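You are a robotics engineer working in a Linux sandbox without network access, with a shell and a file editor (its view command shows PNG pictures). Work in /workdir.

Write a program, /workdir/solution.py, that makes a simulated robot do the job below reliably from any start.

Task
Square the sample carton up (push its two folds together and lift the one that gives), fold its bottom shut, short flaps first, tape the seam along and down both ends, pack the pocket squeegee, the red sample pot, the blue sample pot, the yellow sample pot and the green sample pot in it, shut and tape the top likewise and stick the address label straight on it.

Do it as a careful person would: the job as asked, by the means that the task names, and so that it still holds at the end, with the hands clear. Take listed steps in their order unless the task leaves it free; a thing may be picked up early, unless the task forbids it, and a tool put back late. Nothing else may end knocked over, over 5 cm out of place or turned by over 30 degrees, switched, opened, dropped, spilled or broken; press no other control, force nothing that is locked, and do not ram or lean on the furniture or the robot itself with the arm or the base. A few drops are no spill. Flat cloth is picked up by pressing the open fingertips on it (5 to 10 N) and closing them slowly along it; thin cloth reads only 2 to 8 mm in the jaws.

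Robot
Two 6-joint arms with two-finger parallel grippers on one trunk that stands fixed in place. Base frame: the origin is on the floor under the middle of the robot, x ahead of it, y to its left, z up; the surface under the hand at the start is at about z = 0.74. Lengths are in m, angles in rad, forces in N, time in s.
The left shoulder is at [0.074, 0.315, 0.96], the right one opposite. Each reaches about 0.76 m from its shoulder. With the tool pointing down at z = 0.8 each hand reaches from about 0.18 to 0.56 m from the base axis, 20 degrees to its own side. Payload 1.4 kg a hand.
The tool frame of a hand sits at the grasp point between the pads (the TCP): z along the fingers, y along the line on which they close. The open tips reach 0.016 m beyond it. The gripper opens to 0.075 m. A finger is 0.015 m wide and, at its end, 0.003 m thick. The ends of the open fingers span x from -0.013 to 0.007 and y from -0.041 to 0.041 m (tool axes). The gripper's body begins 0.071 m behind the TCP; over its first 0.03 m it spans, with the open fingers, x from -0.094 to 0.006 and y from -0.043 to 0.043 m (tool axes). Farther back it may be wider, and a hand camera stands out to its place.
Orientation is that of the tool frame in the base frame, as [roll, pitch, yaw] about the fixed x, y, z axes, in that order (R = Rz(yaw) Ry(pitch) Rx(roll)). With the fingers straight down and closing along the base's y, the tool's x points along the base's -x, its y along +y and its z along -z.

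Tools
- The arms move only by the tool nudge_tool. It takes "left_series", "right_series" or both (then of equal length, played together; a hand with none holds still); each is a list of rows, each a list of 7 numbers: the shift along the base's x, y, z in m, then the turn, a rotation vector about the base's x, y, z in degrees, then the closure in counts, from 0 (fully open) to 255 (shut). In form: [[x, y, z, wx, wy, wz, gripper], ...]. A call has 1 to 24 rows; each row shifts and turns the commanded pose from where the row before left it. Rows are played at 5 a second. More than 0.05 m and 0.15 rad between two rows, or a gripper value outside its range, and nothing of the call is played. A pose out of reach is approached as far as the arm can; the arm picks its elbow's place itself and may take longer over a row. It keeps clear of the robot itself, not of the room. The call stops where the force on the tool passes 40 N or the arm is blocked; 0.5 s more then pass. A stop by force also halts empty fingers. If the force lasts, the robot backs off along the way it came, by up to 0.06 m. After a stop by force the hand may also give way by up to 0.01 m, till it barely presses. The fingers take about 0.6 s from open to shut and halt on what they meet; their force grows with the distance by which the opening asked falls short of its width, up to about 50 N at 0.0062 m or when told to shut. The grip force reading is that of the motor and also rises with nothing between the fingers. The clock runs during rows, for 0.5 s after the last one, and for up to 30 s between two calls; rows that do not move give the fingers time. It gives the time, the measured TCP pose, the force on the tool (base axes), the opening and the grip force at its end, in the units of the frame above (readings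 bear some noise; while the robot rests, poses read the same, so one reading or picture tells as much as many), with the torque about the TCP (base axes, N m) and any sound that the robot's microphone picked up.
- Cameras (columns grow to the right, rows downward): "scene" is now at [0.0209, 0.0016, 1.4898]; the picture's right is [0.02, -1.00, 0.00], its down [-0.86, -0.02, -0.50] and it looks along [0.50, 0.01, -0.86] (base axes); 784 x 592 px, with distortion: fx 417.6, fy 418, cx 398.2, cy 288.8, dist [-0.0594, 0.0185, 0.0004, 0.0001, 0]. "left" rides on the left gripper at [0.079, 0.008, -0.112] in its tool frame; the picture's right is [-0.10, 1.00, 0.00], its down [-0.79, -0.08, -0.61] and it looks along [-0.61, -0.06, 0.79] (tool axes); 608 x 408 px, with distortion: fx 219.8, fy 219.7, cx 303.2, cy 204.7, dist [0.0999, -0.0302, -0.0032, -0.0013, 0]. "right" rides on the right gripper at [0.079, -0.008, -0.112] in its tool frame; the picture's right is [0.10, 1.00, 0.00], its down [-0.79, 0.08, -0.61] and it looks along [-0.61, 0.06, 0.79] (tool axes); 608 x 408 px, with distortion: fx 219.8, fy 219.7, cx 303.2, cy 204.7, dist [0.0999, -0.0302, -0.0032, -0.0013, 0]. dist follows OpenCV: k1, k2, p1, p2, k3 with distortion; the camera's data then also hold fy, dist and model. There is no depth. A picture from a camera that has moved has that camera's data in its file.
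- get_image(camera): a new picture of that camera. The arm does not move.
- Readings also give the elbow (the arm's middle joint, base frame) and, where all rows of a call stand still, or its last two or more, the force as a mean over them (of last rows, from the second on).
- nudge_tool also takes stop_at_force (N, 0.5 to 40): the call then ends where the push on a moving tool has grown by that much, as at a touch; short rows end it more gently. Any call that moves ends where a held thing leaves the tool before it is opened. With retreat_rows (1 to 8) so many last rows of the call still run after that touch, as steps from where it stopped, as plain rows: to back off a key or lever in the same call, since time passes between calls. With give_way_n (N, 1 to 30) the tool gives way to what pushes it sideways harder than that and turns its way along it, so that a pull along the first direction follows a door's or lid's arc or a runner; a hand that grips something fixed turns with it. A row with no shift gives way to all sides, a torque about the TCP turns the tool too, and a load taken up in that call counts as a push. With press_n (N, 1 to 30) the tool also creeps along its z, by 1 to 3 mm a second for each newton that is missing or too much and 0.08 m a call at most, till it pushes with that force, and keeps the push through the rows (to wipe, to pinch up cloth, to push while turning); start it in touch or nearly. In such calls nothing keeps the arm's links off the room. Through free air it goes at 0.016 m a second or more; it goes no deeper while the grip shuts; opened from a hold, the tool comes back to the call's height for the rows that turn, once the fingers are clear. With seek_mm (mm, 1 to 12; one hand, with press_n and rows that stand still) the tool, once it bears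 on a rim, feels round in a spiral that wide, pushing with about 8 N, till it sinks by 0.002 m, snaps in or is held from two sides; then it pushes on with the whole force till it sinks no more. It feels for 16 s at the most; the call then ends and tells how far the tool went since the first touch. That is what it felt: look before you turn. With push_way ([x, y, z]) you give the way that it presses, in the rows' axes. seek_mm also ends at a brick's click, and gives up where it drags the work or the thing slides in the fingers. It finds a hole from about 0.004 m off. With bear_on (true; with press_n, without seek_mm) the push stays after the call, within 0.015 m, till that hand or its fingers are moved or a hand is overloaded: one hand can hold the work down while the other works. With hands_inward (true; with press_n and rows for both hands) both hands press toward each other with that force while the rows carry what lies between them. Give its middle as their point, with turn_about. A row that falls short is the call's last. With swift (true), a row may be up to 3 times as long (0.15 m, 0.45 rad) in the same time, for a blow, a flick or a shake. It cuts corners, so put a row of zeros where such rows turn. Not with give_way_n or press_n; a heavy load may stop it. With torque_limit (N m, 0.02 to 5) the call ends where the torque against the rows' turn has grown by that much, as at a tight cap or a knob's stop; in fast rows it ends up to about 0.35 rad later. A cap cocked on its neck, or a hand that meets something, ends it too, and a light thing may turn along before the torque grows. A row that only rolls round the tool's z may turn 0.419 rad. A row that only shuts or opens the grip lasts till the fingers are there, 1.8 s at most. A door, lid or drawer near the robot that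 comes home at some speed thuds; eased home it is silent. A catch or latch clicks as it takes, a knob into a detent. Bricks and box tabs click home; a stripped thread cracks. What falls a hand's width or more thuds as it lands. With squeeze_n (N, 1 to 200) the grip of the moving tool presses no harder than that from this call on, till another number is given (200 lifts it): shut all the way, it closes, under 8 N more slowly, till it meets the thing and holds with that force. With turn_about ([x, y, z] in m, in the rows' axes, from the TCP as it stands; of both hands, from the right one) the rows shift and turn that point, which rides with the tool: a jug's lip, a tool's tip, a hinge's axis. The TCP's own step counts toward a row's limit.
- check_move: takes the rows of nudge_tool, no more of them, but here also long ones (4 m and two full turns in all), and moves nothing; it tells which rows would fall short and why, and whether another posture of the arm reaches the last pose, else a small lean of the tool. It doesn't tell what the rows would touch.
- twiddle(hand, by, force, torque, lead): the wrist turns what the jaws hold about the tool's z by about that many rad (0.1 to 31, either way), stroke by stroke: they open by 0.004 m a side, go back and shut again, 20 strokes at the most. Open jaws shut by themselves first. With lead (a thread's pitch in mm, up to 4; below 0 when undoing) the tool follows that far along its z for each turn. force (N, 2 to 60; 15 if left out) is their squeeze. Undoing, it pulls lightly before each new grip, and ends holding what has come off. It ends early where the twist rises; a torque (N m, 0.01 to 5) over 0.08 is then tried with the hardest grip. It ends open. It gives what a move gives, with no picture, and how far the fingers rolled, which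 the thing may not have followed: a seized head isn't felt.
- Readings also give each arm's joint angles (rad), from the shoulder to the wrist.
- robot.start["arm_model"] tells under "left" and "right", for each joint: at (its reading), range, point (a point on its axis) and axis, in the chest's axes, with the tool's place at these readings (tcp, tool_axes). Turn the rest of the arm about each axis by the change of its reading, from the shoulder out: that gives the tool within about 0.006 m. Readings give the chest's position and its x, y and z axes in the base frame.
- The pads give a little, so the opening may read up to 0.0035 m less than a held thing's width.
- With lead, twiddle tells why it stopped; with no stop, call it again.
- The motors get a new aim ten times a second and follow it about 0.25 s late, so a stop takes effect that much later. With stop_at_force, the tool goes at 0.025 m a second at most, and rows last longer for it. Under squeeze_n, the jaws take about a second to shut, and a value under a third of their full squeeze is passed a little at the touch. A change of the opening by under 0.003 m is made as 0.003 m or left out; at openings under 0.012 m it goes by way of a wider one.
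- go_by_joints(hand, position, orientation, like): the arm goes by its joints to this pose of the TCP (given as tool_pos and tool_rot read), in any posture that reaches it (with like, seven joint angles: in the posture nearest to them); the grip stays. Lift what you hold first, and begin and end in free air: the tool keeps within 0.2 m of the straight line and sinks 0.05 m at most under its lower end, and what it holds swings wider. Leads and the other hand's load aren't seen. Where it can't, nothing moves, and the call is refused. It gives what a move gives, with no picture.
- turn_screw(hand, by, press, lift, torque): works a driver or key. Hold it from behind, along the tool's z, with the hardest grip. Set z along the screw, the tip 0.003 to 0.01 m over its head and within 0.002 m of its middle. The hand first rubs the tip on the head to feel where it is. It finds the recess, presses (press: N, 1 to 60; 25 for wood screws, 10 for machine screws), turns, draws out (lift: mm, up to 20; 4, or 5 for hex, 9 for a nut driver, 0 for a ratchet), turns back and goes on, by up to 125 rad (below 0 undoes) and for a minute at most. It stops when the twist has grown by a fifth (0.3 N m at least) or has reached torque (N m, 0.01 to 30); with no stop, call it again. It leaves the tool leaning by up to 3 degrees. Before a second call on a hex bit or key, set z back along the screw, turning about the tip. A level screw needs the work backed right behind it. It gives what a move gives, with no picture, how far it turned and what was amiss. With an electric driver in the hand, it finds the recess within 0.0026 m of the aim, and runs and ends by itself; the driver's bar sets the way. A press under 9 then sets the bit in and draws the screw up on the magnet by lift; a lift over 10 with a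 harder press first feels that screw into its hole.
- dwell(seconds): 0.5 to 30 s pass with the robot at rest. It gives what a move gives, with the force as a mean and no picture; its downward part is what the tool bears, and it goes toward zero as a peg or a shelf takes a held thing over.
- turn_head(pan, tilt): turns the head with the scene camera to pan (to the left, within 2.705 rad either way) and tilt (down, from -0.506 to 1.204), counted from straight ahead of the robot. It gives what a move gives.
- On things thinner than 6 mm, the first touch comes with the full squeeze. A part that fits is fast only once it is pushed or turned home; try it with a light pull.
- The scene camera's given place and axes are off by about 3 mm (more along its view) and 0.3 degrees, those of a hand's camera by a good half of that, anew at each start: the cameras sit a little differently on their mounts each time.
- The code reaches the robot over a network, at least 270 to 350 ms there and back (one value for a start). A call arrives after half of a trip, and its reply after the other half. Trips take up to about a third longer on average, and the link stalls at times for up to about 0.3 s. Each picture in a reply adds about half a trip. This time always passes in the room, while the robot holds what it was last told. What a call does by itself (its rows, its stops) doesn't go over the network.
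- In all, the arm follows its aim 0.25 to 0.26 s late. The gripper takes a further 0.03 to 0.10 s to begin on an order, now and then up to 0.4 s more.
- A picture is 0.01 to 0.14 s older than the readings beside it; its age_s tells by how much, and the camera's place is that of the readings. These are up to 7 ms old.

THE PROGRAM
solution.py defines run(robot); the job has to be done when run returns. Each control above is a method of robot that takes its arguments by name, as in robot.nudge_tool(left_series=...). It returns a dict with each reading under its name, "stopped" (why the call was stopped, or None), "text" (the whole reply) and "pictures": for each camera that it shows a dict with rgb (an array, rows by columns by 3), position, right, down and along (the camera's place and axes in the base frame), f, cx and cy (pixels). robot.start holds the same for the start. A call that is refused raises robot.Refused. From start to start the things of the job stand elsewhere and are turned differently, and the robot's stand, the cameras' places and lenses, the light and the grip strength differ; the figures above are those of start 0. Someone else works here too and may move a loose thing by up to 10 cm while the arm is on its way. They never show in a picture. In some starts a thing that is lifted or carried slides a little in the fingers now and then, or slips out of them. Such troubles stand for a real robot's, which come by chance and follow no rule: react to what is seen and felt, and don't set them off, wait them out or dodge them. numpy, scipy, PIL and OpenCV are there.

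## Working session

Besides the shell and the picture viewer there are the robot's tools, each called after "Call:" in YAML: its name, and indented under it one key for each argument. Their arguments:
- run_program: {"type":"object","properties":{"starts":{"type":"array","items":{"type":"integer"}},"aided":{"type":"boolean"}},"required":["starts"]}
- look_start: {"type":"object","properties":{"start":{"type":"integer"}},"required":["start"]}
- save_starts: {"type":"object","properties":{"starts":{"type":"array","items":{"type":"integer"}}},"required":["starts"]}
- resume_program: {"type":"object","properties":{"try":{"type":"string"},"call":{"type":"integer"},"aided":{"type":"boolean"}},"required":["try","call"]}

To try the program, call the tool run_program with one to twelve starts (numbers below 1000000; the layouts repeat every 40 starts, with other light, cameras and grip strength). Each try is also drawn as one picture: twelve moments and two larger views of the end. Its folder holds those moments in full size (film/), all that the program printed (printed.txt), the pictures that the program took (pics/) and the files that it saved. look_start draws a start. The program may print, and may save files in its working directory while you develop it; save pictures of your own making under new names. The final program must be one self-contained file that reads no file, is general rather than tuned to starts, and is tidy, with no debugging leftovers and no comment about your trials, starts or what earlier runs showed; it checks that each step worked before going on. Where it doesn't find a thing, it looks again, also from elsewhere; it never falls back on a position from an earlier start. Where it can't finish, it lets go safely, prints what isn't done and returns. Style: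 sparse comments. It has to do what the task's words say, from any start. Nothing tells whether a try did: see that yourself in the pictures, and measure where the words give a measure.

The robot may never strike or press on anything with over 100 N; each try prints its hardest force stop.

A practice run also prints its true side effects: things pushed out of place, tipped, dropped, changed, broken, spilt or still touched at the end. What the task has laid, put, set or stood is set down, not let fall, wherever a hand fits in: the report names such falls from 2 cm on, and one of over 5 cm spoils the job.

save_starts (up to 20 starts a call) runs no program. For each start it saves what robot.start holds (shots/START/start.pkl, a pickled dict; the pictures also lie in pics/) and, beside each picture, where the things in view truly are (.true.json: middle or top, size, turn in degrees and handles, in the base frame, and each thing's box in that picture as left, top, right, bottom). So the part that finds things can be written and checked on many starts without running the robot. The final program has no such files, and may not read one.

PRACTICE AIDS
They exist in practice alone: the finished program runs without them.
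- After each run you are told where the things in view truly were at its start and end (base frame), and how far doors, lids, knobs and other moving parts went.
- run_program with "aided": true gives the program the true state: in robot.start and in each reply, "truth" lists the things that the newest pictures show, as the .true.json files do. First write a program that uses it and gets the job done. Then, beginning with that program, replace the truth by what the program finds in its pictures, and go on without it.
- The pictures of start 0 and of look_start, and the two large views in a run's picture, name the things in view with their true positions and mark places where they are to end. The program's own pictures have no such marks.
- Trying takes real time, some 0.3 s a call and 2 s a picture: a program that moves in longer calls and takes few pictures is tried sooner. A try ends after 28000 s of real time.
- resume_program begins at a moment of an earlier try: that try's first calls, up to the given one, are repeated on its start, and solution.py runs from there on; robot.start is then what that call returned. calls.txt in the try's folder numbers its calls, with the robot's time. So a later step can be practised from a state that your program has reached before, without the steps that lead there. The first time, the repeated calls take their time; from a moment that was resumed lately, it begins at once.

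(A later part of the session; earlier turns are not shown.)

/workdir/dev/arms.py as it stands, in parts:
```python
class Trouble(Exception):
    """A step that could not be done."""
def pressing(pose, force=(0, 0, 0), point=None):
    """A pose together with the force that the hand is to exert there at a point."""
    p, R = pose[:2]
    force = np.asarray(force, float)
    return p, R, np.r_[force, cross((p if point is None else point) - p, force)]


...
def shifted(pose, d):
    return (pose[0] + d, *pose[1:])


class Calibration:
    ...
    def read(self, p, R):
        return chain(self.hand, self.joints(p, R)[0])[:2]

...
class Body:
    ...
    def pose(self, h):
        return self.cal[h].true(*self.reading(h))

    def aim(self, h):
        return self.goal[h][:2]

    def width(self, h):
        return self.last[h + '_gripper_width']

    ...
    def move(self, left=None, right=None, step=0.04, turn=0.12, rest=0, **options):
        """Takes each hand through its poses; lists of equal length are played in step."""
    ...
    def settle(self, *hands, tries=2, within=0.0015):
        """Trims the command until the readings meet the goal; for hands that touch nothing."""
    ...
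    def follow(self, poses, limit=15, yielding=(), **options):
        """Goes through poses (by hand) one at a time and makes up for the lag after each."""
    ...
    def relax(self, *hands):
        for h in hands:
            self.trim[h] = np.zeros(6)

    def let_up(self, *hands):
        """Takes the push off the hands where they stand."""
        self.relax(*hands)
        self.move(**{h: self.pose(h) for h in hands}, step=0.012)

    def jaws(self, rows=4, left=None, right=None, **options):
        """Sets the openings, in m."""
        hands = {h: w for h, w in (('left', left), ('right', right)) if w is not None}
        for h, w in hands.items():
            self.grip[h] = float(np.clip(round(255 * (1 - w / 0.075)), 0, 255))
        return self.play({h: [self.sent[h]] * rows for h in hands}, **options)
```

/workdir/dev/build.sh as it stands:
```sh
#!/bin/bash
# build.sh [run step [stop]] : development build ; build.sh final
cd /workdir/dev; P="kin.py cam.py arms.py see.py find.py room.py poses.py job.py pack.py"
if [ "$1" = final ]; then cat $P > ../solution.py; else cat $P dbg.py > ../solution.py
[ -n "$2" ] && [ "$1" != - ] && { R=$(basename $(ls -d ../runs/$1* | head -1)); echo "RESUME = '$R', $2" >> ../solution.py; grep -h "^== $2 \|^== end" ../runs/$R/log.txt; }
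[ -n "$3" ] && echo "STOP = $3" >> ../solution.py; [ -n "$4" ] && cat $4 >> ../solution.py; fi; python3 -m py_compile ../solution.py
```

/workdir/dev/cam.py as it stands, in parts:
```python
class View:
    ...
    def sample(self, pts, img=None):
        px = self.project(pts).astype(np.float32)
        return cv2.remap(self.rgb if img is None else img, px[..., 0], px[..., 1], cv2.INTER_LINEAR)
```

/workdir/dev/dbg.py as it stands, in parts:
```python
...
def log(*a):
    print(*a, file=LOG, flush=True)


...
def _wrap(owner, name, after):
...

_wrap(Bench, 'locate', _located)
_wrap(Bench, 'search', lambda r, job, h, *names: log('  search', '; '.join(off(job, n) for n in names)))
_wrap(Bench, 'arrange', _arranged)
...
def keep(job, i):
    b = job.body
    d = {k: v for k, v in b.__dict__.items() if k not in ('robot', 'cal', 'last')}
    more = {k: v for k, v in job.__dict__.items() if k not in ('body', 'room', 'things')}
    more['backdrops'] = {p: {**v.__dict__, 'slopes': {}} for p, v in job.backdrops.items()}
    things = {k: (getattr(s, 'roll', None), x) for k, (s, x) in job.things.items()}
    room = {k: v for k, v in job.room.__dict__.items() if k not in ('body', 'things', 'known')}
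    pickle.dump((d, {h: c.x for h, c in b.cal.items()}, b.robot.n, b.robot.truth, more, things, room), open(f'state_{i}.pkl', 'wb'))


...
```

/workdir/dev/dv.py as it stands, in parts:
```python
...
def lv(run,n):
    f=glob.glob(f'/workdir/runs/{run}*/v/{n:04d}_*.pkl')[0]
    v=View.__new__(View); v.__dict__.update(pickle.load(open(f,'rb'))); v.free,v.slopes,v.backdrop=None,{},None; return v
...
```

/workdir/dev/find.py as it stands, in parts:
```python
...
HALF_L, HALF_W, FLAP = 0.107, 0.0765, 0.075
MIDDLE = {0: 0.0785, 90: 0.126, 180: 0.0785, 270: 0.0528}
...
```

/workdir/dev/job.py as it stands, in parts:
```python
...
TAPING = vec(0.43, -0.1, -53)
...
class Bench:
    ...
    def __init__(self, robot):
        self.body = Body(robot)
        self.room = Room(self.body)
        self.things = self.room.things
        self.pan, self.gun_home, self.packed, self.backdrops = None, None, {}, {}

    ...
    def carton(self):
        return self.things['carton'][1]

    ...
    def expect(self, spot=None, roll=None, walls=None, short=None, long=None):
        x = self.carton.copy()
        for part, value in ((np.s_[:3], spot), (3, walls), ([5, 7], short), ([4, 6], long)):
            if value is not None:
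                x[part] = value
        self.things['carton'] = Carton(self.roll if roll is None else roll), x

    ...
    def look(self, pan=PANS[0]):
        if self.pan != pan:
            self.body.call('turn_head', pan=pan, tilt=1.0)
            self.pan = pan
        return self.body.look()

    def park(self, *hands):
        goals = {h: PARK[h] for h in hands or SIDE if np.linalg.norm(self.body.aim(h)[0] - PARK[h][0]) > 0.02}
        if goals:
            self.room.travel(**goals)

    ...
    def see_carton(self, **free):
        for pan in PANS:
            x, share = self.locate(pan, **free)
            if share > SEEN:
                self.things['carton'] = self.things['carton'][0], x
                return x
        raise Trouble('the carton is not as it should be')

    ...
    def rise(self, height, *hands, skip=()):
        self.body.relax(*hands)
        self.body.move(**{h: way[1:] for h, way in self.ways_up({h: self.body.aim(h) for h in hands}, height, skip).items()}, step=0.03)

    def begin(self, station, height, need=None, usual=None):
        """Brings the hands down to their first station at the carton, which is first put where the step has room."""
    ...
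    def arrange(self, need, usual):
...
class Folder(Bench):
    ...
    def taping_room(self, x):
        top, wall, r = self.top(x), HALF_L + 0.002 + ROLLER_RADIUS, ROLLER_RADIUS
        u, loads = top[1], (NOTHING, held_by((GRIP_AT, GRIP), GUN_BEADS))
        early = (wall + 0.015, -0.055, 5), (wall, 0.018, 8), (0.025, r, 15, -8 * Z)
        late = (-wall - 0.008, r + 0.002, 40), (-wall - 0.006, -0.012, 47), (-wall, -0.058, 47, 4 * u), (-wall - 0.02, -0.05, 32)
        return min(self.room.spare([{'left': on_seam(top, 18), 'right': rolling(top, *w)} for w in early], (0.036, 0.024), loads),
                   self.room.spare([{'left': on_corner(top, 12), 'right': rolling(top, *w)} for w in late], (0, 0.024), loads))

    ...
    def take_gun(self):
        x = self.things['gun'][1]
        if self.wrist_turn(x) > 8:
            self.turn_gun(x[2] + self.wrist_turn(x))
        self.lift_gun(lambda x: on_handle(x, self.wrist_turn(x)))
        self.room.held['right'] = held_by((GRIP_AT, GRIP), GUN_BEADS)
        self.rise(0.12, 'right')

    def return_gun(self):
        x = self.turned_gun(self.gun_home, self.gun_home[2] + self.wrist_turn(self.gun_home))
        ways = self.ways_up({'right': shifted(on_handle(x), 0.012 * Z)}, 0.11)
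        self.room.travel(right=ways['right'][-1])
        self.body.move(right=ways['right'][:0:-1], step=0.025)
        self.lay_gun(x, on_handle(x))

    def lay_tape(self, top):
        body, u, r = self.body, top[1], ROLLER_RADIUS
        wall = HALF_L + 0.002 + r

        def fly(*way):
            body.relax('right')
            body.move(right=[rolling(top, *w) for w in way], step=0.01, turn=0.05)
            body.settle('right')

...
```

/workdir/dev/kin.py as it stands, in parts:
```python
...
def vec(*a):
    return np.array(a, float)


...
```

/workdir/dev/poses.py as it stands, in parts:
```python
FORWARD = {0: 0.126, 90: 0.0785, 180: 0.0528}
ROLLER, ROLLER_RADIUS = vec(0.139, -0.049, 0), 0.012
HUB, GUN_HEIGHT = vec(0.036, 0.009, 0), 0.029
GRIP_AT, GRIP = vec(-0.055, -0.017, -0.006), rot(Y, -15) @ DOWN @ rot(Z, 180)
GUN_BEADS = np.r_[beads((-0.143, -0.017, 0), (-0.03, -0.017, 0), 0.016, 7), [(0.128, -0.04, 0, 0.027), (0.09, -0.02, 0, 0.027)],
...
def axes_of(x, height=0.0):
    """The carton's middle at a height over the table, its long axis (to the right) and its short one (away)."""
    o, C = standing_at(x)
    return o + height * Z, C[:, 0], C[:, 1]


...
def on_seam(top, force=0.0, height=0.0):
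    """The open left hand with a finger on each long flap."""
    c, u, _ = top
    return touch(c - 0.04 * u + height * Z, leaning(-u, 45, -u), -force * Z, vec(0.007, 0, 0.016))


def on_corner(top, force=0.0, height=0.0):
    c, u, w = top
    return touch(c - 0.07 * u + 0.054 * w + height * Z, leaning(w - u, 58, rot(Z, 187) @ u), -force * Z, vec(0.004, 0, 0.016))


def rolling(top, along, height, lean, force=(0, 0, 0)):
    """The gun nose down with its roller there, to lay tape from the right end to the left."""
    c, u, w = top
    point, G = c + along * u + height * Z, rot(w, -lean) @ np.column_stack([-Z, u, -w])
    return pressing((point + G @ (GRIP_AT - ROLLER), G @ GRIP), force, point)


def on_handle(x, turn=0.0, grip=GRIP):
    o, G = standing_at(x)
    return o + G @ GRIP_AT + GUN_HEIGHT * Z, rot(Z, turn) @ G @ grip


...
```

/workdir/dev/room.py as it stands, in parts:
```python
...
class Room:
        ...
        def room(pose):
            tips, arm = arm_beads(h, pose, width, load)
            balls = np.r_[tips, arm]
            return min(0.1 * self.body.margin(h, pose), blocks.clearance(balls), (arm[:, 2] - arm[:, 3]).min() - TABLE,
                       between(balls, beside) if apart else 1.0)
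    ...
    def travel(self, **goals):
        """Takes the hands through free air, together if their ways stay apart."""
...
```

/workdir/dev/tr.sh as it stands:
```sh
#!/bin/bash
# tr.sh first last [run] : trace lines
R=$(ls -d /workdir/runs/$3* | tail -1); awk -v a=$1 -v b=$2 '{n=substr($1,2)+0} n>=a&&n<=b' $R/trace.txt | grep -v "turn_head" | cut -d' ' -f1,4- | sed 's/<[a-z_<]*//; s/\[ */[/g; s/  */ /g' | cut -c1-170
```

View /workdir/pics/b.png

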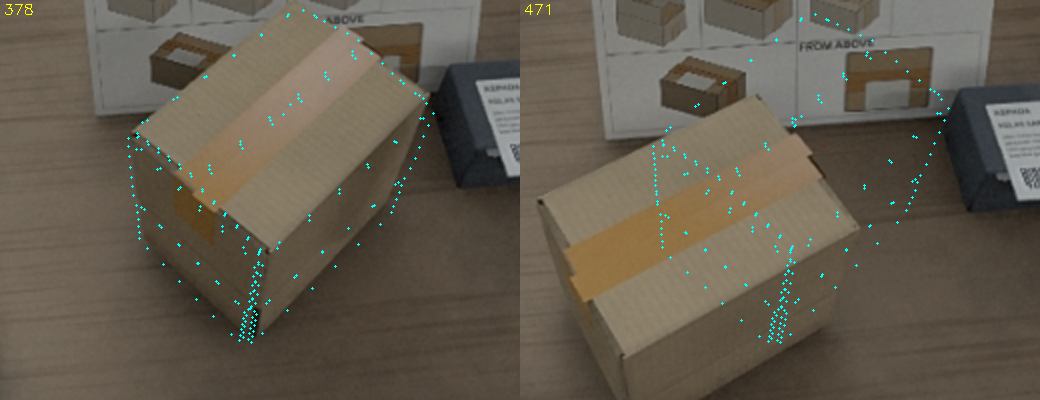

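```bash
cd /workdir/dev; cat cam.py; sed -n 1,215p find.py
```

```text
class View:
    """A picture with its camera. R's columns are the picture's right, down and along."""

    def __init__(self, pic):
        self.rgb = np.ascontiguousarray(pic['rgb'])
        self.p = np.array(pic['position'], float)
        u, _, vt = np.linalg.svd(np.column_stack([pic['right'], pic['down'], pic['along']]))
        self.R = u @ vt
        self.K = np.array([[pic['f'], 0, pic['cx']], [0, pic.get('fy', pic['f']), pic['cy']], [0, 0, 1.0]])
        self.dist = np.array(pic.get('dist', np.zeros(5)), float)
        self.h, self.w = self.rgb.shape[:2]
        self.free, self.slopes, self.backdrop = None, {}, None

    def project(self, pts):
        c = (np.asarray(pts, float) - self.p) @ self.R
        depth = np.maximum(c[..., 2], 1e-3)
        x, y = c[..., 0] / depth, c[..., 1] / depth
        k1, k2, p1, p2, k3 = self.dist
        r2 = np.minimum(x * x + y * y, 3.0)
        s = 1 + r2 * (k1 + r2 * (k2 + r2 * k3))
        u = x * s + 2 * p1 * x * y + p2 * (r2 + 2 * x * x)
        v = y * s + p1 * (r2 + 2 * y * y) + 2 * p2 * x * y
        return np.stack([self.K[0, 0] * u + self.K[0, 2], self.K[1, 1] * v + self.K[1, 2]], -1)

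    def rays(self, px):
        px = np.asarray(px, float)
        n = cv2.undistortPointsIter(px.reshape(-1, 1, 2), self.K, self.dist, None, None, (3, 30, 1e-6)).reshape(-1, 2)
        return (np.c_[n, np.ones(len(n))] @ self.R.T).reshape(px.shape[:-1] + (3,))

    def on_plane(self, px, z):
        d = self.rays(px)
        return self.p + d * ((z - self.p[2]) / d[..., 2:3])

    def sample(self, pts, img=None):
        px = self.project(pts).astype(np.float32)
        return cv2.remap(self.rgb if img is None else img, px[..., 0], px[..., 1], cv2.INTER_LINEAR)


POTS = {'red': 2, 'blue': 221, 'yellow': 52, 'green': 135}
HALF_L, HALF_W, FLAP = 0.107, 0.0765, 0.075
MIDDLE = {0: 0.0785, 90: 0.126, 180: 0.0785, 270: 0.0528}


def turns(axis, deg):
    return Rotation.from_rotvec(np.radians(np.reshape(deg, (-1, 1))) * axis).as_matrix()


def box_edges(half, least=0.02):
    steps, edges = np.linspace(-0.85, 0.85, 6), []
    for k in np.flatnonzero(2 * vec(*half) > least):
        for a, b in ((-1, -1), (-1, 1), (1, -1), (1, 1)):
            edges.append(np.roll(np.c_[steps, np.full(6, a), np.full(6, b)], k, axis=1) * half)
    return np.array(edges)


def ring_edges(radius):
    a = np.linspace(0, 2 * PI, 48, endpoint=False).reshape(8, 6)
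    return radius * np.stack([np.cos(a), np.sin(a), 0 * a], -1)


class Shape:
    """Boxes, upright drums and level rings that stand on the table at x, y and a turn in degrees."""

    def __init__(self, boxes=(), drums=(), rings=()):
        self.centres = np.array([part[0] for part in (*boxes, *drums, *rings)], float)
        self.solids = [(vec(*half), 0.0) for _, half in boxes] + [(vec(r, r, h), r) for _, r, h in drums]
        self.edges = [box_edges(half) for _, half in boxes] + [np.zeros((0, 6, 3))] * len(drums) + [ring_edges(r) for _, r in rings]

    def local(self, x):
        return np.broadcast_to(self.centres, (len(x), *self.centres.shape)), np.broadcast_to(np.eye(3), (len(x), len(self.centres), 3, 3))

    def varied(self, x, changes):
        return x + changes

    def parts(self, x):
        (p, R), turn = self.local(x), turns(Z, x[:, 2])
        return np.c_[x[:, :2], np.full(len(x), TABLE)][:, None] + p @ turn.transpose(0, 2, 1), turn[:, None] @ R

    def blocks(self, x):
        p, R = self.parts(np.array([x], float))
        return [(p[0, i], R[0, i], *solid) for i, solid in enumerate(self.solids)]

    def points(self, x, chosen=None):
        p, R = self.parts(x)
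        local = np.concatenate(self.edges)
        part = np.concatenate([np.full(len(e), i) for i, e in enumerate(self.edges)])
        if chosen is not None:
            local, part = local[chosen], part[chosen]
        return p[:, part, None] + local @ R[:, part].transpose(0, 1, 3, 2)


class Carton(Shape):
    """The carton rolled forward by 0 (top flaps away), 90 (bottom up), 180 or 270 degrees (top up).
    After x, y and turn come the angle of its walls and the folds of the near, right, far and left flap at its open end."""

    def __init__(self, roll):
        self.roll = roll
        self.solids = [(vec(*half), 0.0) for w, h, f in 2 * [(0.105, 0.0505, 0.1005), (0.075, 0.0465, 0.071)]
                       for half in ((w, h, 0.002), (f, FLAP / 2, 0.002), (f, FLAP / 2, 0.002))]
        self.edges = [box_edges(half) for half, _ in self.solids]

    def varied(self, x, changes):
        """The upper wall of the lying tube, which shows best, stays put while the others lean."""
        y = x + changes
        if not self.roll:
            y[:, :2] += 0.075 * (np.cos(np.radians(x[..., 3])) - np.cos(np.radians(y[:, 3])))[:, None] * turns(Z, y[:, 2])[:, :2, 0]
        return y

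    def local(self, x):
        n, shear = len(x), x[:, 3]
        p, R, corner = [], [], np.zeros((n, 3))
        for i in range(4):
            wall = turns(-Y, i // 2 * 180 + i % 2 * shear)
            w, h, _ = self.solids[3 * i][0]
            middle = corner + wall @ vec(w, 0, -0.0017)
            corner = corner + wall @ vec(2 * w, 0, 0)
            p.append(middle), R.append(wall)
            for end in (-1, 1):
                shut = end == -1 and self.roll > 90
                fold = np.full(n, 90.0) if shut else x[:, 4 + (i if self.roll < 270 else (2 - i) % 4)] * ((end == -1) == (self.roll <= 90))
                flap = wall @ turns(X, end * fold)
                p.append(middle + wall @ vec(0, end * h, 0) + flap @ vec(0, end * FLAP / 2, 0)), R.append(flap)
        p, R = np.stack(p, 1), np.stack(R, 1)
        p = p - p[:, ::3].mean(1, keepdims=True)
        roll = rot(-X, self.roll)
        height = MIDDLE[self.roll] if self.roll else 0.0037 + 0.075 * np.sin(np.radians(shear))[:, None, None]
        return p @ roll.T + height * Z, roll @ R


MOUTH = Carton(0)
MOUTH.edges = [e[(e[:, :, 1] < -0.036).all(1) & (i % 3 == 1)] for i, e in enumerate(MOUTH.edges)]
POT = Shape(drums=[((0, 0, 0.025), 0.027, 0.0208)], rings=[((0, 0, 0.046), 0.027)])
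SQUEEGEE = Shape([((0, 0.011, 0.015), (0.045, 0.016, 0.011)), ((0, -0.016, 0.015), (0.045, 0.011, 0.003))])
TRAY = Shape([((0, 0, 0.011), (0.085, 0.125, 0.001))])
FEEDER = Shape([((0, 0.026, 0.037), (0.06, 0.059, 0.037)), ((0, 0, 0.075), (0.038, 0.057, 0.0003))])
GUN = Shape([((-0.092, -0.017, 0.027), (0.062, 0.012, 0.014))], [((0.036, 0.009, 0.027), 0.053, 0.0265), ((0.128, -0.04, 0.027), 0.026, 0.0265)],
            [((0.036, 0.009, 0.055), 0.037), ((0.036, 0.009, 0.054), 0.053)])


def in_sight(view, points, blocks):
    seen = (points - view.p) @ view.R[:, 2] > 0.03
    for centre, R, half, rounding in blocks:
        start, d = (points - centre) @ R, (view.p - points) @ R + 1e-9
        t = np.stack([(s * np.maximum(half - 0.0004 - vec(0.2, 0.2, 0) * rounding, 1e-4) - start) / d for s in (-1, 1)])
        seen &= (t.min(0).max(-1) > t.max(0).min(-1)) | (t.max(0).min(-1) < 0)
    return seen


def slopes(view, blur):
    """Gradients of the colours, relative to the brightness around; none on the robot or where the backdrop has the same."""
    if view.free is None:
        view.free = 1 - robot_mask(view).astype(np.float32)
    if blur not in view.slopes:
        picture = view.rgb.astype(np.float32)
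        scale = blur * view.free / (cv2.GaussianBlur(picture.mean(2), (0, 0), 3 * blur + 2) + 20)
        smooth = cv2.GaussianBlur(picture, (0, 0), blur)
        found = [g * scale[..., None] for g in np.gradient(smooth, axis=(1, 0))]
        if view.backdrop:
            middle = vec(0.5, -0.1, TABLE)
            shift = np.c_[np.eye(2), view.project(middle) - view.backdrop.project(middle)]
            fresh = [g - cv2.warpAffine(old, shift, (view.w, view.h)) for g, old in zip(found, slopes(view.backdrop, blur))]
            before, after = (cv2.GaussianBlur((gx * gx + gy * gy).sum(2), (0, 0), blur)[..., None] for gx, gy in (found, fresh))
            found = [np.where(after < before, new, g) for g, new in zip(found, fresh)]
        view.slopes[blur] = found
    return view.slopes[blur]


def backdrop(view, flat):
    """The picture with the flat carton blanked out."""
    view.free = 1 - robot_mask(view).astype(np.float32)
    hull = cv2.convexHull(view.project(Carton(0).points(flat[None]).reshape(-1, 3)).astype(np.int32))
    cv2.polylines(view.free, [hull], True, 0, 15)
    cv2.fillConvexPoly(view.free, hull, 0)
    view.slopes = {}
    return view


def edge_strength(view, points, seen, blur):
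    px = view.project(points).astype(np.float32)
    t = np.gradient(px, axis=-2)
    t *= seen[..., None] / (np.linalg.norm(t, axis=-1, keepdims=True) + 1e-6)
    flat = px.reshape(len(px), -1, 2)
    gx, gy = (cv2.remap(g, flat, None, cv2.INTER_LINEAR).reshape(*px.shape[:-1], 3) for g in slopes(view, blur))
    return np.linalg.norm((gx * t[..., 1:] - gy * t[..., :1]).sum(-2), axis=-1) / np.maximum(seen.sum(-1), 1)


def fit(view, shape, guess, span, others=(), count=1200):
    """The shape's numbers within span of the guess that best explain the picture's edges, and the share found."""
    rng, best, span = np.random.default_rng(0), vec(*guess), vec(*span)
    x = shape.varied(best, span * rng.uniform(-1, 1, (count, len(span))))
    spread = span * 1.5 / count ** (1 / max(3, np.count_nonzero(span)))
    for _ in range(9):
        points = shape.points(best[None])[0]
        seen = in_sight(view, points, shape.blocks(best) + list(others))
        chosen = seen.sum(1) > 2
        if not chosen.any():
            return best, 0.0
        px = view.project(points[chosen])
        pixels = np.linalg.norm(view.project(shape.points(best[None] + spread * (np.arange(len(span)) < 3), chosen)[0]) - px, axis=-1).mean()
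        blur = min((0.8, 1.3, 2.0, 3.0, 4.5), key=lambda b: abs(b - 0.6 * pixels))
        weight = seen[chosen].mean(1) * np.sqrt(np.linalg.norm(px[:, 0] - px[:, -1], axis=1))
        strength = np.concatenate([edge_strength(view, shape.points(part, chosen), seen[chosen], blur) for part in np.array_split(x, len(x) // 1200 + 1)])
        order = np.argsort(-(np.log1p(strength / 0.05) @ weight))
        best, found = x[order[0]], np.tanh(strength[order[0]] / 0.05)
        changed = (rng.random((400, len(span))) < 0.7) & (np.arange(400) % 20 > 0)[:, None]
        x = shape.varied(np.repeat(x[order[:20]], 20, axis=0), spread * rng.normal(size=changed.shape) * changed)
        spread = spread * 0.68
    free = view.sample(shape.points(best[None], chosen)[0], view.free).mean(1)
    return best, float(found @ weight / max(free @ weight, 0.5 * weight.sum()))


def explained(view, shape, x, others):
    """How much of the picture's edges lies on the shape's, with no pixel counted twice."""
    points, lines = shape.points(x[None])[0], np.zeros((view.h, view.w), np.uint8)
    for px, seen in zip(np.round(8 * view.project(points)).astype(np.int32), in_sight(view, points, shape.blocks(x) + others)):
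        if seen.sum() > 1:
            cv2.polylines(lines, [px[seen]], False, 1, 2, shift=3)
    strength = np.sqrt(sum((g[lines > 0] ** 2).sum(1) for g in slopes(view, 0.8)))
    return np.clip(strength - 0.02, 0, 0.05).sum()


def top_view(view, z, cell=0.002):
    """Points of a level plane, with the hue, saturation and value seen there."""
    grid = np.stack(np.meshgrid(np.arange(0.1, 0.9, cell), np.arange(-0.85, 0.7, cell), [z], indexing='ij'), -1)[:, :, 0]
    slopes(view, 1.3)
    colour = view.sample(grid, cv2.GaussianBlur(view.rgb, (0, 0), 0.8) * view.free[..., None] / 255)
    colour *= ((grid - view.p) @ view.R[:, 2] > 0.45 * np.linalg.norm(grid - view.p, axis=-1))[..., None]
    return (grid, *cv2.split(cv2.cvtColor(colour, cv2.COLOR_RGB2HSV)))


def patches(grid, mask, least):
    """The points of each connected patch of at least that many cells, the largest first."""
    count, label, stats, _ = cv2.connectedComponentsWithStats(cv2.morphologyEx(mask.astype(np.uint8), cv2.MORPH_OPEN, np.ones((3, 3))))
    return [grid[label == i][:, :2] for i in np.argsort(-stats[:, 4]) if i and stats[i, 4] >= least]


def near_hue(hue, middle, within):
    return abs((hue - middle + 180) % 360 - 180) < within


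def heading(d):
    return np.degrees(np.arctan2(d[1], d[0]))


def long_way(points):
    return np.linalg.eigh(np.cov(points.T))[1][:, 1]


def surest(fits, least):
    x, share = max(fits, key=lambda f: f[1], default=(None, 0))
    return x if share > least else None
```

```bash
cd /workdir/dev; cat > f15.py <<'E'
from dv import *
for n,x in ((378,(.447,-.131,-49.2)),(471,(.378,-.04,-65)),(296,(.44,-.131,-52.6))):
    v=lv('059',n); c,u,w=axes_of(vec(*x),MIDDLE[90]+.053)
    img=np.log(cv2.GaussianBlur(v.rgb.astype(np.float32),(0,0),.8)+10)
    s=np.linspace(-.09,.09,10)
    def col(o,ax,s,ts): return np.mean([v.sample(o+s[:,None,None]*ax+t*w,img)[:,0] for t in ts],0)
    d=col(c,u,s,(-.013,0,.013))-col(c,u,s,(-.045,.045))
    print(n,(d[:,0]-d[:,1]).round(2),(d[:,1]-d[:,2]).round(2),d.mean(1).round(2),sep='\n  ')
    s=np.arange(.01,.09,.01); d=col(c-(HALF_L+.002)*u,-Z,s,(-.013,0,.013))-col(c-(HALF_L+.002)*u,-Z,s,(-.045,.045)); print('  wall',(d[:,0]-d[:,2]).round(2))
E
python3 f15.py
```

```text
378
  [0.16 0.13 0.11 0.09 0.07 0.07 0.05 0.04 0.03 0.05]
  [ 0.22  0.12  0.06  0.01 -0.02 -0.05 -0.07 -0.08 -0.08 -0.09]
  [-0.09 -0.05  0.01  0.09  0.11  0.16  0.18  0.2   0.2   0.22]
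  wall [ 0.52  0.61  0.6   0.6   0.55  0.36  0.05 -0.01]
471
  [0.2  0.19 0.2  0.19 0.2  0.17 0.15 0.14 0.11 0.1 ]
  [0.38 0.37 0.38 0.38 0.34 0.28 0.19 0.13 0.07 0.03]
  [-0.17 -0.2  -0.2  -0.18 -0.15 -0.11 -0.07 -0.05 -0.03  0.03]
  wall [0.37 0.31 0.23 0.17 0.12 0.07 0.06 0.03]
296
  [ 0.    0.01  0.01 -0.03 -0.04 -0.01  0.03  0.01  0.02  0.  ]
  [ 0.02  0.01  0.01 -0.08 -0.04 -0.05 -0.    0.01  0.01 -0.01]
  [-0.04 -0.55 -0.56 -0.89 -0.85 -0.79 -0.46 -0.38 -0.25 -0.18]
  wall [ 0.01 -0.01 -0.03 -0.    0.01 -0.   -0.01 -0.01]
```

```bash
cd /workdir/dev; ./tr.sh 297 310 059 | cut -c1-90;  ./tr.sh 393 458 059 | cut -c1-160 | sed 's/lay_tape//'
```

```text
#297 tape t=702 | r [350 -585 882] lag [-2 -6 -1] 1d F [0 1 -4] w22 
#298 begin t=707 | l [410 -95 1031] lag [-2 0 1] 0d F [-5 5 -3] w70 | r [350 -585 882] lag
#300 descend t=710 | l [410 -96 990] lag [-2 -2 -1] 0d F [0 1 1] w70 | r [350 -585 882] la
#301 descend t=711 | l [413 -94 989] lag [1 0 -2] 0d F [4 -7 3] w70 | r [350 -585 882] lag
#302 descend t=712 | l [412 -95 989] lag [0 0 -1] 0d F [1 0 -2] w70 | r [350 -585 882] lag
#303 tape t=714 | l [409 -91 964] lag [-3 4 -3] 1d F [-4 5 -2] w70 | r [350 -585 882] lag 
#304 tape t=715 | l [409 -90 954] lag [-3 4 -4] 1d F [-2 2 3] w70 | r [350 -585 882] lag [
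#305 tape t=717 | l [408 -89 940] lag [-4 5 -7] 2d F [-3 3 6] w70 | r [350 -585 882] lag [
#306 tape t=719 | l [406 -91 931] lag [-6 4 -7] 2d F [0 0 14] w69 | r [350 -585 882] lag [
#307 tape t=721 | l [406 -90 931] lag [-6 5 -7] 2d F [0 1 12] w37 | r [350 -585 882] lag [
#308 tape t=722 | l [405 -90 928] lag [-7 5 -7] 3d F [-5 5 16] w37 | r [350 -585 882] lag 
#309 tape t=723 | l [406 -89 928] lag [-6 5 -7] 1d F [-3 4 20] w37 | r [350 -585 882] lag 
#393 begin t=882 | l [419 -95 1032] lag [3 1 2] 0d F [4 -6 3] w70 | r [356 -592 882] lag [-6 -3 -1] 1d F [0 1 -4] w22 
#395 descend t=884 | l [417 -96 990] lag [1 -1 0] 0d F [1 -1 0] w70 | r [356 -592 882] lag [-6 -3 -1] 1d F [0 -1 -5] w22 
#396 descend t=886 | l [416 -95 991] lag [0 1 0] 0d F [3 -1 1] w70 | r [356 -592 882] lag [-6 -3 -1] 1d F [0 0 -5] w22 
#397 tape t=887 | l [409 -87 959] lag [-7 8 -8] 2d F [3 -2 1] w70 | r [356 -592 882] lag [-6 -3 -1] 1d F [0 0 -5] w22 
#398 tape t=889 | l [406 -84 936] lag [-10 11 -22] 5d F [1 -2 2] w70 | r [356 -592 882] lag [-6 -3 -1] 1d F [0 2 -5] w22 
#399 tape t=890 | l [409 -86 935] lag [-7 10 -13] 3d F [4 -3 7] w70 | r [356 -592 882] lag [-6 -3 -1] 1d F [1 0 -5] w22 
#400 tape t=892 | l [407 -88 932] lag [-9 8 -6] 3d F [-4 5 12] w70 | r [356 -592 882] lag [-6 -3 -1] 1d F [1 1 -5] w22 
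#401 tape t=894 | l [407 -89 932] lag [-9 6 -5] 3d F [-2 2 10] w37 | r [356 -592 882] lag [-6 -3 -1] 1d F [1 1 -5] w22 
#402 tape t=895 | l [409 -89 930] lag [-7 6 -5] 2d F [-4 4 15] w36 | r [356 -592 882] lag [-6 -3 -1] 1d F [0 0 -5] w22 
#403 tape t=896 | l [420 -101 929] lag [4 -5 -6] 1d F [-2 1 13] w36 | r [356 -592 882] lag [-6 -3 -1] 1d F [0 0 -6] w22 
#405  t=901 | l [422 -103 929] lag [6 -8 -6] 2d F [-1 1 13] w36 | r [500 -405 1042] lag [-67 -148 -123] 100d F [-1 0 -6] w22 
#406  t=905 | l [422 -104 929] lag [6 -8 -6] 2d F [0 0 12] w36 | r [568 -264 1164] lag [1 -6 -1] 1d F [-7 1 -10] w22 
#407  t=908 | l [422 -104 929] lag [6 -8 -6] 2d F [-1 1 12] w36 | r [560 -255 1060] lag [-2 -4 1] 1d F [0 -2 -4] w22 
#408  t=909 | l [422 -104 929] lag [6 -8 -6] 2d F [0 1 12] w36 | r [562 -251 1063] lag [0 1 4] 0d F [0 0 -4] w22 
#409  t=910 | l [422 -104 929] lag [6 -8 -6] 2d F [-1 0 12] w36 | r [562 -251 1058] lag [0 1 -1] 0d F [4 -1 -3] w22 
#410  t=912 | l [422 -104 929] lag [6 -8 -6] 2d F [-1 0 12] w36 | r [555 -243 1051] lag [1 0 -8] 2d F [2 -2 -3] w22 
#411  t=914 | l [423 -104 929] lag [7 -8 -6] 2d F [0 0 12] w36 | r [544 -232 1053] lag [-10 10 -6] 4d F [5 -3 -4] w22 
#412  t=915 | l [423 -104 929] lag [7 -8 -6] 2d F [0 0 12] w36 | r [534 -220 1060] lag [-20 22 -10] 3d F [2 -3 -7] w22 
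#413  t=916 | l [423 -104 929] lag [7 -8 -6] 2d F [0 1 12] w36 | r [531 -216 1078] lag [-24 27 -4] 1d F [1 -3 -6] w22 RIP
#414  t=918 | l [423 -104 929] lag [7 -8 -6] 2d F [0 1 11] w36 | r [531 -215 1092] lag [-24 28 -2] 1d F [-2 -3 -8] w22 RIP
#415  t=919 | l [423 -104 929] lag [7 -8 -6] 2d F [-1 0 13] w36 | r [529 -215 1103] lag [-25 28 -1] 0d F [7 -3 -4] w22 
#416  t=923 | l [423 -104 929] lag [7 -8 -6] 2d F [0 0 13] w36 | r [522 -209 1134] lag [-1 -4 0] 1d F [6 -1 0] w22 
#417  t=924 | l [423 -104 929] lag [7 -8 -6] 2d F [0 0 12] w36 | r [522 -206 1133] lag [-1 0 0] 0d F [7 -2 0] w22 
#418  t=926 | l [423 -104 929] lag [7 -8 -6] 2d F [-1 0 12] w36 | r [517 -208 1106] lag [-6 -3 -22] 4d F [4 0 -3] w22 
#419  t=928 | l [423 -104 929] lag [7 -8 -6] 2d F [-1 0 13] w36 | r [515 -211 1070] lag [-7 -7 -57] 7d F [2 -2 -6] w22 
#420  t=930 | l [423 -104 929] lag [7 -8 -6] 2d F [-1 -1 12] w36 | r [508 -206 1066] lag [-1 -16 -61] 7d F [7 -3 -2] w22 
#421  t=931 | l [423 -104 929] lag [7 -8 -6] 2d F [-1 0 12] w36 | r [496 -192 1067] lag [0 -18 -60] 7d F [4 -4 -3] w22 
#422  t=933 | l [423 -104 929] lag [7 -9 -6] 2d F [-1 1 12] w36 | r [481 -175 1067] lag [-1 -17 -60] 8d F [9 -4 -2] w22 
#423  t=934 | l [423 -104 929] lag [7 -9 -6] 2d F [-1 0 12] w36 | r [468 -161 1067] lag [-1 -17 -60] 8d F [4 -4 -3] w22 
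#424  t=937 | l [421 -102 939] lag [-2 2 10] 1d F [-2 2 1] w36 | r [458 -149 1061] lag [-12 -6 -66] 10d F [3 0 -3] w22 
#425  t=938 | l [427 -103 961] lag [-4 5 1] 1d F [-4 4 -2] w36 | r [458 -149 1061] lag [-12 -6 -66] 10d F [3 0 -3] w22 
#426  t=940 | l [428 -105 965] lag [-3 3 4] 0d F [-1 1 0] w0 | r [458 -149 1061] lag [-12 -6 -66] 10d F [2 0 -4] w22 
#427  t=942 | l [461 -43 946] lag [-1 -1 6] 1d F [5 -1 1] w0 | r [458 -149 1061] lag [-12 -5 -66] 10d F [3 0 -4] w22 
#428  t=943 | l [460 -42 941] lag [-1 0 0] 0d F [-8 2 -1] w0 | r [458 -149 1061] lag [-12 -5 -66] 10d F [3 -1 -3] w22 
#429  t=945 | l [461 -39 929] lag [0 3 0] 1d F [5 -1 4] w0 | r [458 -149 1061] lag [-12 -5 -66] 10d F [3 0 -3] w22 
#430  t=946 | l [460 -40 926] lag [-1 2 -3] 1d F [4 0 9] w0 | r [458 -149 1061] lag [-12 -5 -66] 10d F [2 -1 -3] w22 
#431  t=948 | l [459 -41 925] lag [-2 1 -3] 0d F [3 0 12] w0 | r [458 -149 1061] lag [-12 -5 -66] 10d F [3 -1 -2] w22 
#432  t=949 | l [459 -41 925] lag [-2 1 -4] 1d F [-4 2 11] w0 | r [458 -149 1061] lag [-12 -5 -66] 10d F [2 -1 -4] w22 
#433  t=950 | l [459 -41 925] lag [-2 1 -4] 1d F [-1 0 11] w0 | r [453 -145 1060] lag [-12 -7 -66] 10d F [7 0 0] w22 
#434  t=951 | l [459 -41 925] lag [-2 1 -4] 1d F [-1 1 12] w0 | r [443 -135 1060] lag [-4 -17 -65] 10d F [0 -5 -5] w22 
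#435  t=953 | l [458 -41 925] lag [-3 1 -4] 1d F [-2 1 12] w0 | r [432 -123 1061] lag [2 -27 -64] 10d F [3 -3 -2] w22 
#436  t=955 | l [453 -39 925] lag [-8 3 -4] 3d F [-2 4 13] w0 | r [409 -104 1059] lag [2 -33 -63] 12d F [3 -9 -6] w22 
#437  t=957 | l [451 -38 925] lag [-10 4 -4] 3d F [-1 3 13] w0 | r [390 -86 1060] lag [4 -40 -58] 14d F [4 -10 -6] w22 
#438  t=959 | l [451 -38 925] lag [-11 4 -4] 3d F [-2 3 13] w0 | r [371 -67 1065] lag [7 -46 -47] 14d F [4 -10 -2] w22 
#439  t=960 | l [451 -38 925] lag [-11 4 -4] 4d F [0 3 12] w0 | r [357 -47 1069] lag [9 -44 -39] 15d F [2 -11 -2] w22 
#440  t=963 | l [452 -38 925] lag [-10 5 -4] 4d F [-1 4 11] w0 | r [315 31 1106] lag [-2 -4 3] 1d F [-1 -5 -6] w22 
#441  t=964 | l [452 -38 925] lag [-10 5 -4] 4d F [0 3 12] w0 | r [316 34 1105] lag [-1 0 2] 0d F [0 -2 -4] w22 
#442  t=965 | l [452 -38 925] lag [-10 5 -4] 4d F [-1 3 13] w0 | r [317 35 1105] lag [0 0 2] 0d F [0 0 -4] w22 
#443  t=967 | l [452 -38 925] lag [-10 5 -4] 3d F [-1 2 12] w0 | r [305 45 1089] lag [0 -3 26] 3d F [-1 -5 -2] w22 RIP
#444  t=968 | l [452 -38 925] lag [-10 5 -4] 3d F [0 2 12] w0 | r [306 45 1088] lag [2 -3 25] 3d F [-1 -1 4] w22 
#445  t=969 | l [452 -38 925] lag [-10 5 -4] 3d F [-1 2 11] w0 | r [307 45 1087] lag [2 -3 24] 3d F [-1 -1 7] w22 
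#446  t=971 | l [452 -38 925] lag [-10 5 -4] 3d F [-1 2 12] w0 | r [313 37 1080] lag [4 -7 17] 4d F [-1 1 7] w22 RIP
#447  t=972 | l [452 -38 925] lag [-10 5 -4] 3d F [-1 3 13] w0 | r [323 23 1075] lag [14 -21 12] 6d F [0 2 3] w22 RIP
#448  t=973 | l [452 -38 925] lag [-10 5 -4] 3d F [-1 2 12] w0 | r [326 17 1072] lag [17 -27 22] 7d F [0 2 4] w22 
#449  t=975 | l [452 -38 925] lag [-10 5 -4] 3d F [-2 2 13] w0 | r [327 16 1071] lag [19 -27 32] 8d F [-1 1 7] w22 RIP
#450  t=976 | l [452 -38 925] lag [-10 5 -4] 3d F [-1 2 12] w0 | r [329 17 1065] lag [20 -27 38] 10d F [-1 1 7] w22 
#451  t=977 | l [452 -38 925] lag [-10 5 -4] 3d F [-1 3 11] w0 | r [330 17 1063] lag [21 -26 46] 11d F [-1 2 10] w22 
#452  t=979 | l [452 -38 925] lag [-10 5 -4] 3d F [-2 3 13] w0 | r [339 6 1073] lag [21 -28 47] 12d F [-2 2 8] w22 
#453  t=980 | l [452 -38 925] lag [-10 5 -4] 3d F [-1 3 12] w0 | r [351 -9 1087] lag [23 -30 52] 12d F [-2 0 5] w22 
#454  t=982 | l [452 -38 925] lag [-10 5 -4] 3d F [-2 4 12] w0 | r [363 -21 1098] lag [25 -31 56] 13d F [-1 1 7] w22 
#455  t=985 | l [452 -38 925] lag [-10 5 -4] 3d F [-1 4 12] w0 | r [343 7 1126] lag [-22 28 -49] 11d F [0 1 -1] w22 RIP
#456  t=988 | l [452 -38 925] lag [-10 5 -4] 3d F [-1 3 13] w0 | r [363 -25 1175] lag [-2 -3 0] 0d F [-1 1 -5] w22 
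#457  t=991 | l [452 -38 925] lag [-10 5 -4] 3d F [-1 3 13] w0 | r [560 -254 1188] lag [-2 -3 2] 1d F [-7 2 -10] w22 
#458 tape t=993 | l [452 -38 930] lag [0 0 6] 1d F [6 -1 1] w0 | r [560 -254 1189] lag [-2 -2 3] 1d F [-2 0 -4] w22 
```

```bash
cd /workdir/dev; python3 - <<'E'
s=open('find.py').read()
s+='''

def taped_share(view, a, b, across):
    """How much of a line on the carton differs in colour from the card beside it, without being a dark gap."""
    colours = np.log(cv2.GaussianBlur(view.rgb.astype(np.float32), (0, 0), 0.8) + 10)
    strip, card = (view.sample(np.linspace(a, b, 10)[:, None] + np.outer(offsets, across), colours).mean(1) for offsets in ((-0.012, 0, 0.012), (-0.045, 0.045)))
    d = strip - card
    return np.mean((np.linalg.norm(d, axis=1) > 0.07) & ((d.mean(1) > -0.12) | (d[:, 0] - d[:, 2] > 0.2)))
'''
open('find.py','w').write(s)
s=open('job.py').read()
a=s.index("    def lay_tape(self, top):")
s=s[:a]+'''    def hold_seam(self):
        """Presses both long flaps shut with the left hand. Gives its pose for a push along the seam."""
        body = self.body
        body.jaws(left=0.07, rows=1)
        top = self.top(self.begin(lambda x: {'left': on_seam(self.top(x), 0, 0.055)}, 0.04))
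        body.follow([{'left': on_seam(top, force, z)} for force, z in ((1, 0.032), (4, 0.022), (8, 0.012), (14, 0.002))], limit=3, step=0.012)
        body.jaws(left=0.036)
        body.relax('left')
        body.move(left=on_seam(top, 18), step=0.012)
        p, R = body.pose('left')

        def brace(push):
            return pressing((p, R), push * top[1] - 18 * Z, p + R @ PAD_EDGE)
        body.move(left=brace(0), step=0.012)
        self.expect(long=90)
        return brace

    def glide(self, top, *way):
        """Takes the gun through the air, round an edge of the carton."""
        self.body.relax('right')
        self.body.move(right=[rolling(top, *w) for w in way], step=0.01, turn=0.05)
        self.body.settle('right')

    def roll_tape(self, top, *way):
        """Rolls the gun on the carton. Gives how far the roller stands from its aim at the end."""
        for w in way:
            self.body.follow([{'right': rolling(top, *w)}], limit=6, yielding=['right'], step=0.008, turn=0.05)
            lag = roller_of(self.body.pose('right')) - roller_of(self.body.aim('right'))
            if abs(lag[2]) > 0.03 or self.body.width('right') < 0.012:
                raise Trouble('the tape gun lost its way on the carton')
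        return lag

    def start_tape(self, top, brace):
        """Sticks the tape's end to the right wall and rolls it up. Gives the carton's top as the roller felt it."""
        body, u = self.body, top[1]
        self.room.travel(right=rolling(top, WALL + 0.02, 0.05, 5))
        for force in (6, 8, 10):
            self.glide(top, (WALL + 0.012, -0.056, 5))
            self.roll_tape(top, (WALL, -0.056, 5, -2 * u))
            body.heard = ''
            body.move(left=brace(0.7 * force), right=rolling(top, WALL, -0.056, 5, -force * u), step=0.008)
            off = self.roll_tape(top, *[(WALL, z, 5, -force * u) for z in (-0.045, -0.033, -0.021, -0.011)]) @ u
            top = (top[0] + (off - np.clip(off, -0.005, 0.005)) * u, *top[1:])
            body.relax('right')
            body.move(left=brace(0), right=rolling(top, WALL + 0.003, -0.007, 5), step=0.01)
            if 'rip' in body.heard:
                return top
            self.glide(top, (WALL + 0.012, -0.011, 5))
        raise Trouble('the tape does not stick')

    def lay_tape(self, top):
        body, u, r = self.body, top[1], ROLLER_RADIUS

        def along(*places):
            return [(s, r, np.interp(s, (-0.1, -0.02, 0.025, 0.1), (36, 20, 15, 12)), -np.interp(s, (-0.1, -0.06), (6, 8)) * Z) for s in places]
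        self.glide(top, (WALL + 0.002, 0.018, 8), (HALF_L - 0.01, 0.018, 12))
        self.roll_tape(top, (HALF_L - 0.011, r, 12, -3 * Z), *along(0.095, 0.078, 0.06, 0.042, 0.025))
        body.let_up('left')
        body.move(left=shifted(on_seam(top, 0, 0.025), -0.02 * u), step=0.015)
        body.jaws(left=0, rows=1)
        body.move(left=[on_corner(top, 0, 0.03), on_corner(top, 0, 0.012)], step=0.02)
        body.settle('left')
        body.follow([{'left': on_corner(top, force)} for force in (3, 8, 14)], limit=3, yielding=['left'], step=0.012)
        self.roll_tape(top, *along(0.02, 0, -0.02, -0.04, -0.06, -0.08, -0.095))
        self.glide(top, (-0.098, r + 0.002, 37), (-0.105, r + 0.008, 38), (-WALL - 0.008, r + 0.002, 40))
        self.glide(top, (-WALL - 0.006, -0.012, 47))
        self.roll_tape(top, (-WALL, -0.012, 47, 2 * u), *[(-WALL, z, 47, 4 * u) for z in (-0.012, -0.024, -0.036, -0.048, -0.058)])
        body.heard = ''
        for lean in (42, 37, 32, 28, 24):
            if lean > 35 or 'snap' not in body.heard:
                self.roll_tape(top, (-WALL, -0.058, lean, 4 * u))
        body.relax('right')
        body.move(right=[rolling(top, *w) for w in ((-WALL - 0.002, -0.058, 32), (-WALL - 0.02, -0.05, 30), (-WALL - 0.02, 0, 22), (-WALL - 0.015, 0.06, 15))], step=0.012)
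        body.move(right=rolling(top, 0.15, 0.07, 10))

    def is_taped(self):
        c, u, w = self.top(self.see_carton())
        end = c - (HALF_L + 0.002) * u
        return taped_share(self.view, c - 0.09 * u, c + 0.09 * u, w) > 0.6 and taped_share(self.view, end - 0.015 * Z, end - 0.04 * Z, w) > 0.2

    def tape(self):
        for _ in range(2):
            self.arrange(self.taping_room, TAPING)
            self.take_gun()
            self.see_carton()
            brace = self.hold_seam()
            self.lay_tape(self.start_tape(self.top(self.see_carton()), brace))
            self.body.let_up('left')
            self.rise(0.07, 'left')
            self.return_gun()
            self.park()
            if self.is_taped():
                return self.expect(short=90)
        raise Trouble('the tape does not lie on the seam')
'''
s=s.replace("""        top, wall, r = self.top(x), HALF_L + 0.002 + ROLLER_RADIUS, ROLLER_RADIUS
""","""        top, r = self.top(x), ROLLER_RADIUS
""").replace("(wall + 0.015, -0.055, 5), (wall, 0.018, 8)","(WALL + 0.015, -0.055, 5), (WALL, 0.018, 8)").replace("(-wall - 0.008, r + 0.002, 40), (-wall - 0.006, -0.012, 47), (-wall, -0.058, 47, 4 * u), (-wall - 0.02, -0.05, 32)","(-WALL - 0.008, r + 0.002, 40), (-WALL - 0.006, -0.012, 47), (-WALL, -0.058, 47, 4 * u), (-WALL - 0.02, -0.05, 32)")
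s=s.replace("""            self.pan = pan
        return self.body.look()""","""            self.pan = pan
        self.view = self.body.look()
        return self.view""").replace("self.pan, self.gun_home, self.packed, self.backdrops = None, None, {}, {}","self.pan, self.view, self.gun_home, self.packed, self.backdrops = None, None, None, {}, {}")
open('job.py','w').write(s)
s=open('poses.py').read()
s=s.replace("""ROLLER, ROLLER_RADIUS = vec(0.139, -0.049, 0), 0.012
""","""ROLLER, ROLLER_RADIUS = vec(0.139, -0.049, 0), 0.012
WALL, PAD_EDGE = HALF_L + 0.002 + ROLLER_RADIUS, vec(0.007, 0, 0.016)
""").replace("-force * Z, vec(0.007, 0, 0.016))","-force * Z, PAD_EDGE)")
s=s.replace("""def on_handle(""","""def roller_of(pose):
    return pose[0] + pose[1] @ GRIP.T @ (ROLLER - GRIP_AT)


def on_handle(""")
open('poses.py','w').write(s)
s=open('dbg.py').read()
s=s.replace("if k not in ('body', 'room', 'things')}","if k not in ('body', 'room', 'things', 'view')}")
s=s.replace("_wrap(Bench, 'locate', _located)","_wrap(Bench, 'locate', _located)\n_wrap(globals(), 'taped_share', lambda r, *a: log('  taped', r))")
open('dbg.py','w').write(s)
E
grep -n "^== " ../runs/059_start16/log.txt; ./build.sh 058 5 8
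```

```text
1:== 5 tape the bottom call 271 t=645 real 153
== 5 tape the bottom call 271 t=645 real 199
```

Call:
resume_program:
  try: "058_start16"
  call: 271
  aided: true

```text
start 16: the program ran to its end; ended at 966 s after 158 calls; force stops 0; side effects: none; picture: runs/060_start16/film.png
truly, at the start (base frame, m): sample carton middle [0.407, -0.03, 0.742], turned -85.0 degrees; pocket squeegee middle [0.456, 0.258, 0.755], turned 105.0 degrees; sample carton inside top [0.363, -0.034, 0.818], turned -85.0 degrees; red sample pot middle [0.387, 0.2, 0.765], turned 90.0 degrees; blue sample pot middle [0.37, 0.285, 0.765], turned 99.0 degrees; yellow sample pot middle [0.304, 0.183, 0.765], turned 108.0 degrees; green sample pot middle [0.287, 0.268, 0.765], turned 117.0 degrees; address label middle [0.483, -0.394, 0.815], turned -91.0 degrees; sample carton front bottom flap middle [0.319, -0.038, 0.742], turned to 0.0 degrees (shut 90.0, open 0.0); sample carton left bottom flap middle [0.32, -0.007, 0.748], turned to 0.0 degrees (shut 90.0, open 0.0); sample carton back bottom flap middle [0.331, -0.187, 0.751], turned to 0.0 degrees (shut 90.0, open 0.0); goods tray middle [0.379, 0.243, 0.746], turned 102.0 degrees; sample carton left wall middle [0.405, 0.0, 0.748], turned to 2.0 degrees (shut 90.0, open 0.0); sample carton back wall middle [0.419, -0.18, 0.751], turned to 178.0 degrees (shut 90.0, open 0.0); sample carton left top flap middle [0.49, 0.006, 0.748], turned to 0.0 degrees (shut 90.0, open 0.0); sample carton front top flap middle [0.496, -0.023, 0.742], turned to 0.0 degrees (shut 90.0, open 0.0)
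truly, at the end (base frame, m): sample carton middle [0.49, -0.059, 0.792], turned -92.0 degrees; pocket squeegee middle [0.456, 0.258, 0.755], turned 105.0 degrees; red sample pot middle [0.387, 0.2, 0.765], turned 90.0 degrees; blue sample pot middle [0.37, 0.285, 0.765], turned 99.0 degrees; yellow sample pot middle [0.304, 0.183, 0.765], turned 108.0 degrees; green sample pot middle [0.287, 0.268, 0.765], turned 117.0 degrees; address label middle [0.483, -0.394, 0.815], turned -91.0 degrees; red tape gun middle [0.415, -0.554, 0.769], turned 14.0 degrees; label feeder middle [0.509, -0.394, 0.777], turned -91.0 degrees; goods tray middle [0.379, 0.243, 0.746], turned 102.0 degrees; sample carton right top flap middle [0.409, -0.166, 0.877], turned to -0.0 degrees (shut 90.0, open 0.0); sample carton right wall middle [0.409, -0.166, 0.792], turned to 87.6 degrees (shut 90.0, open 0.0)
truly, parts that move: sample carton front bottom flap turns from 90 (shut) to 0 (open) degrees: 0 at the start, 0 to 90.4 on the way, 90.2 at the end; sample carton left bottom flap turns from 90 (shut) to 0 (open) degrees: 0 at the start, 0 to 90.9 on the way, 90.1 at the end; sample carton back bottom flap turns from 90 (shut) to 0 (open) degrees: 0 at the start, 0 to 90.4 on the way, 90.3 at the end; sample carton left wall turns from 90 (shut) to 0 (open) degrees: 2 at the start, 2 to 87.6 on the way, 87.6 at the end; sample carton back wall turns from 90 (shut) to 0 (open) degrees: 178 at the start, 92.4 to 178 on the way, 92.4 at the end; sample carton left top flap turns from 90 (shut) to 0 (open) degrees: 0 at the start, 0 to 1.3 on the way, 1.2 at the end; sample carton front top flap turns from 90 (shut) to 0 (open) degrees: 0 at the start, 0 to 2.1 on the way, 0.7 at the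 end; sample carton right bottom flap turns from 90 (shut) to 0 (open) degrees: 91.7 at the start, 90.3 to 91.7 on the way, 90.3 at the end
```

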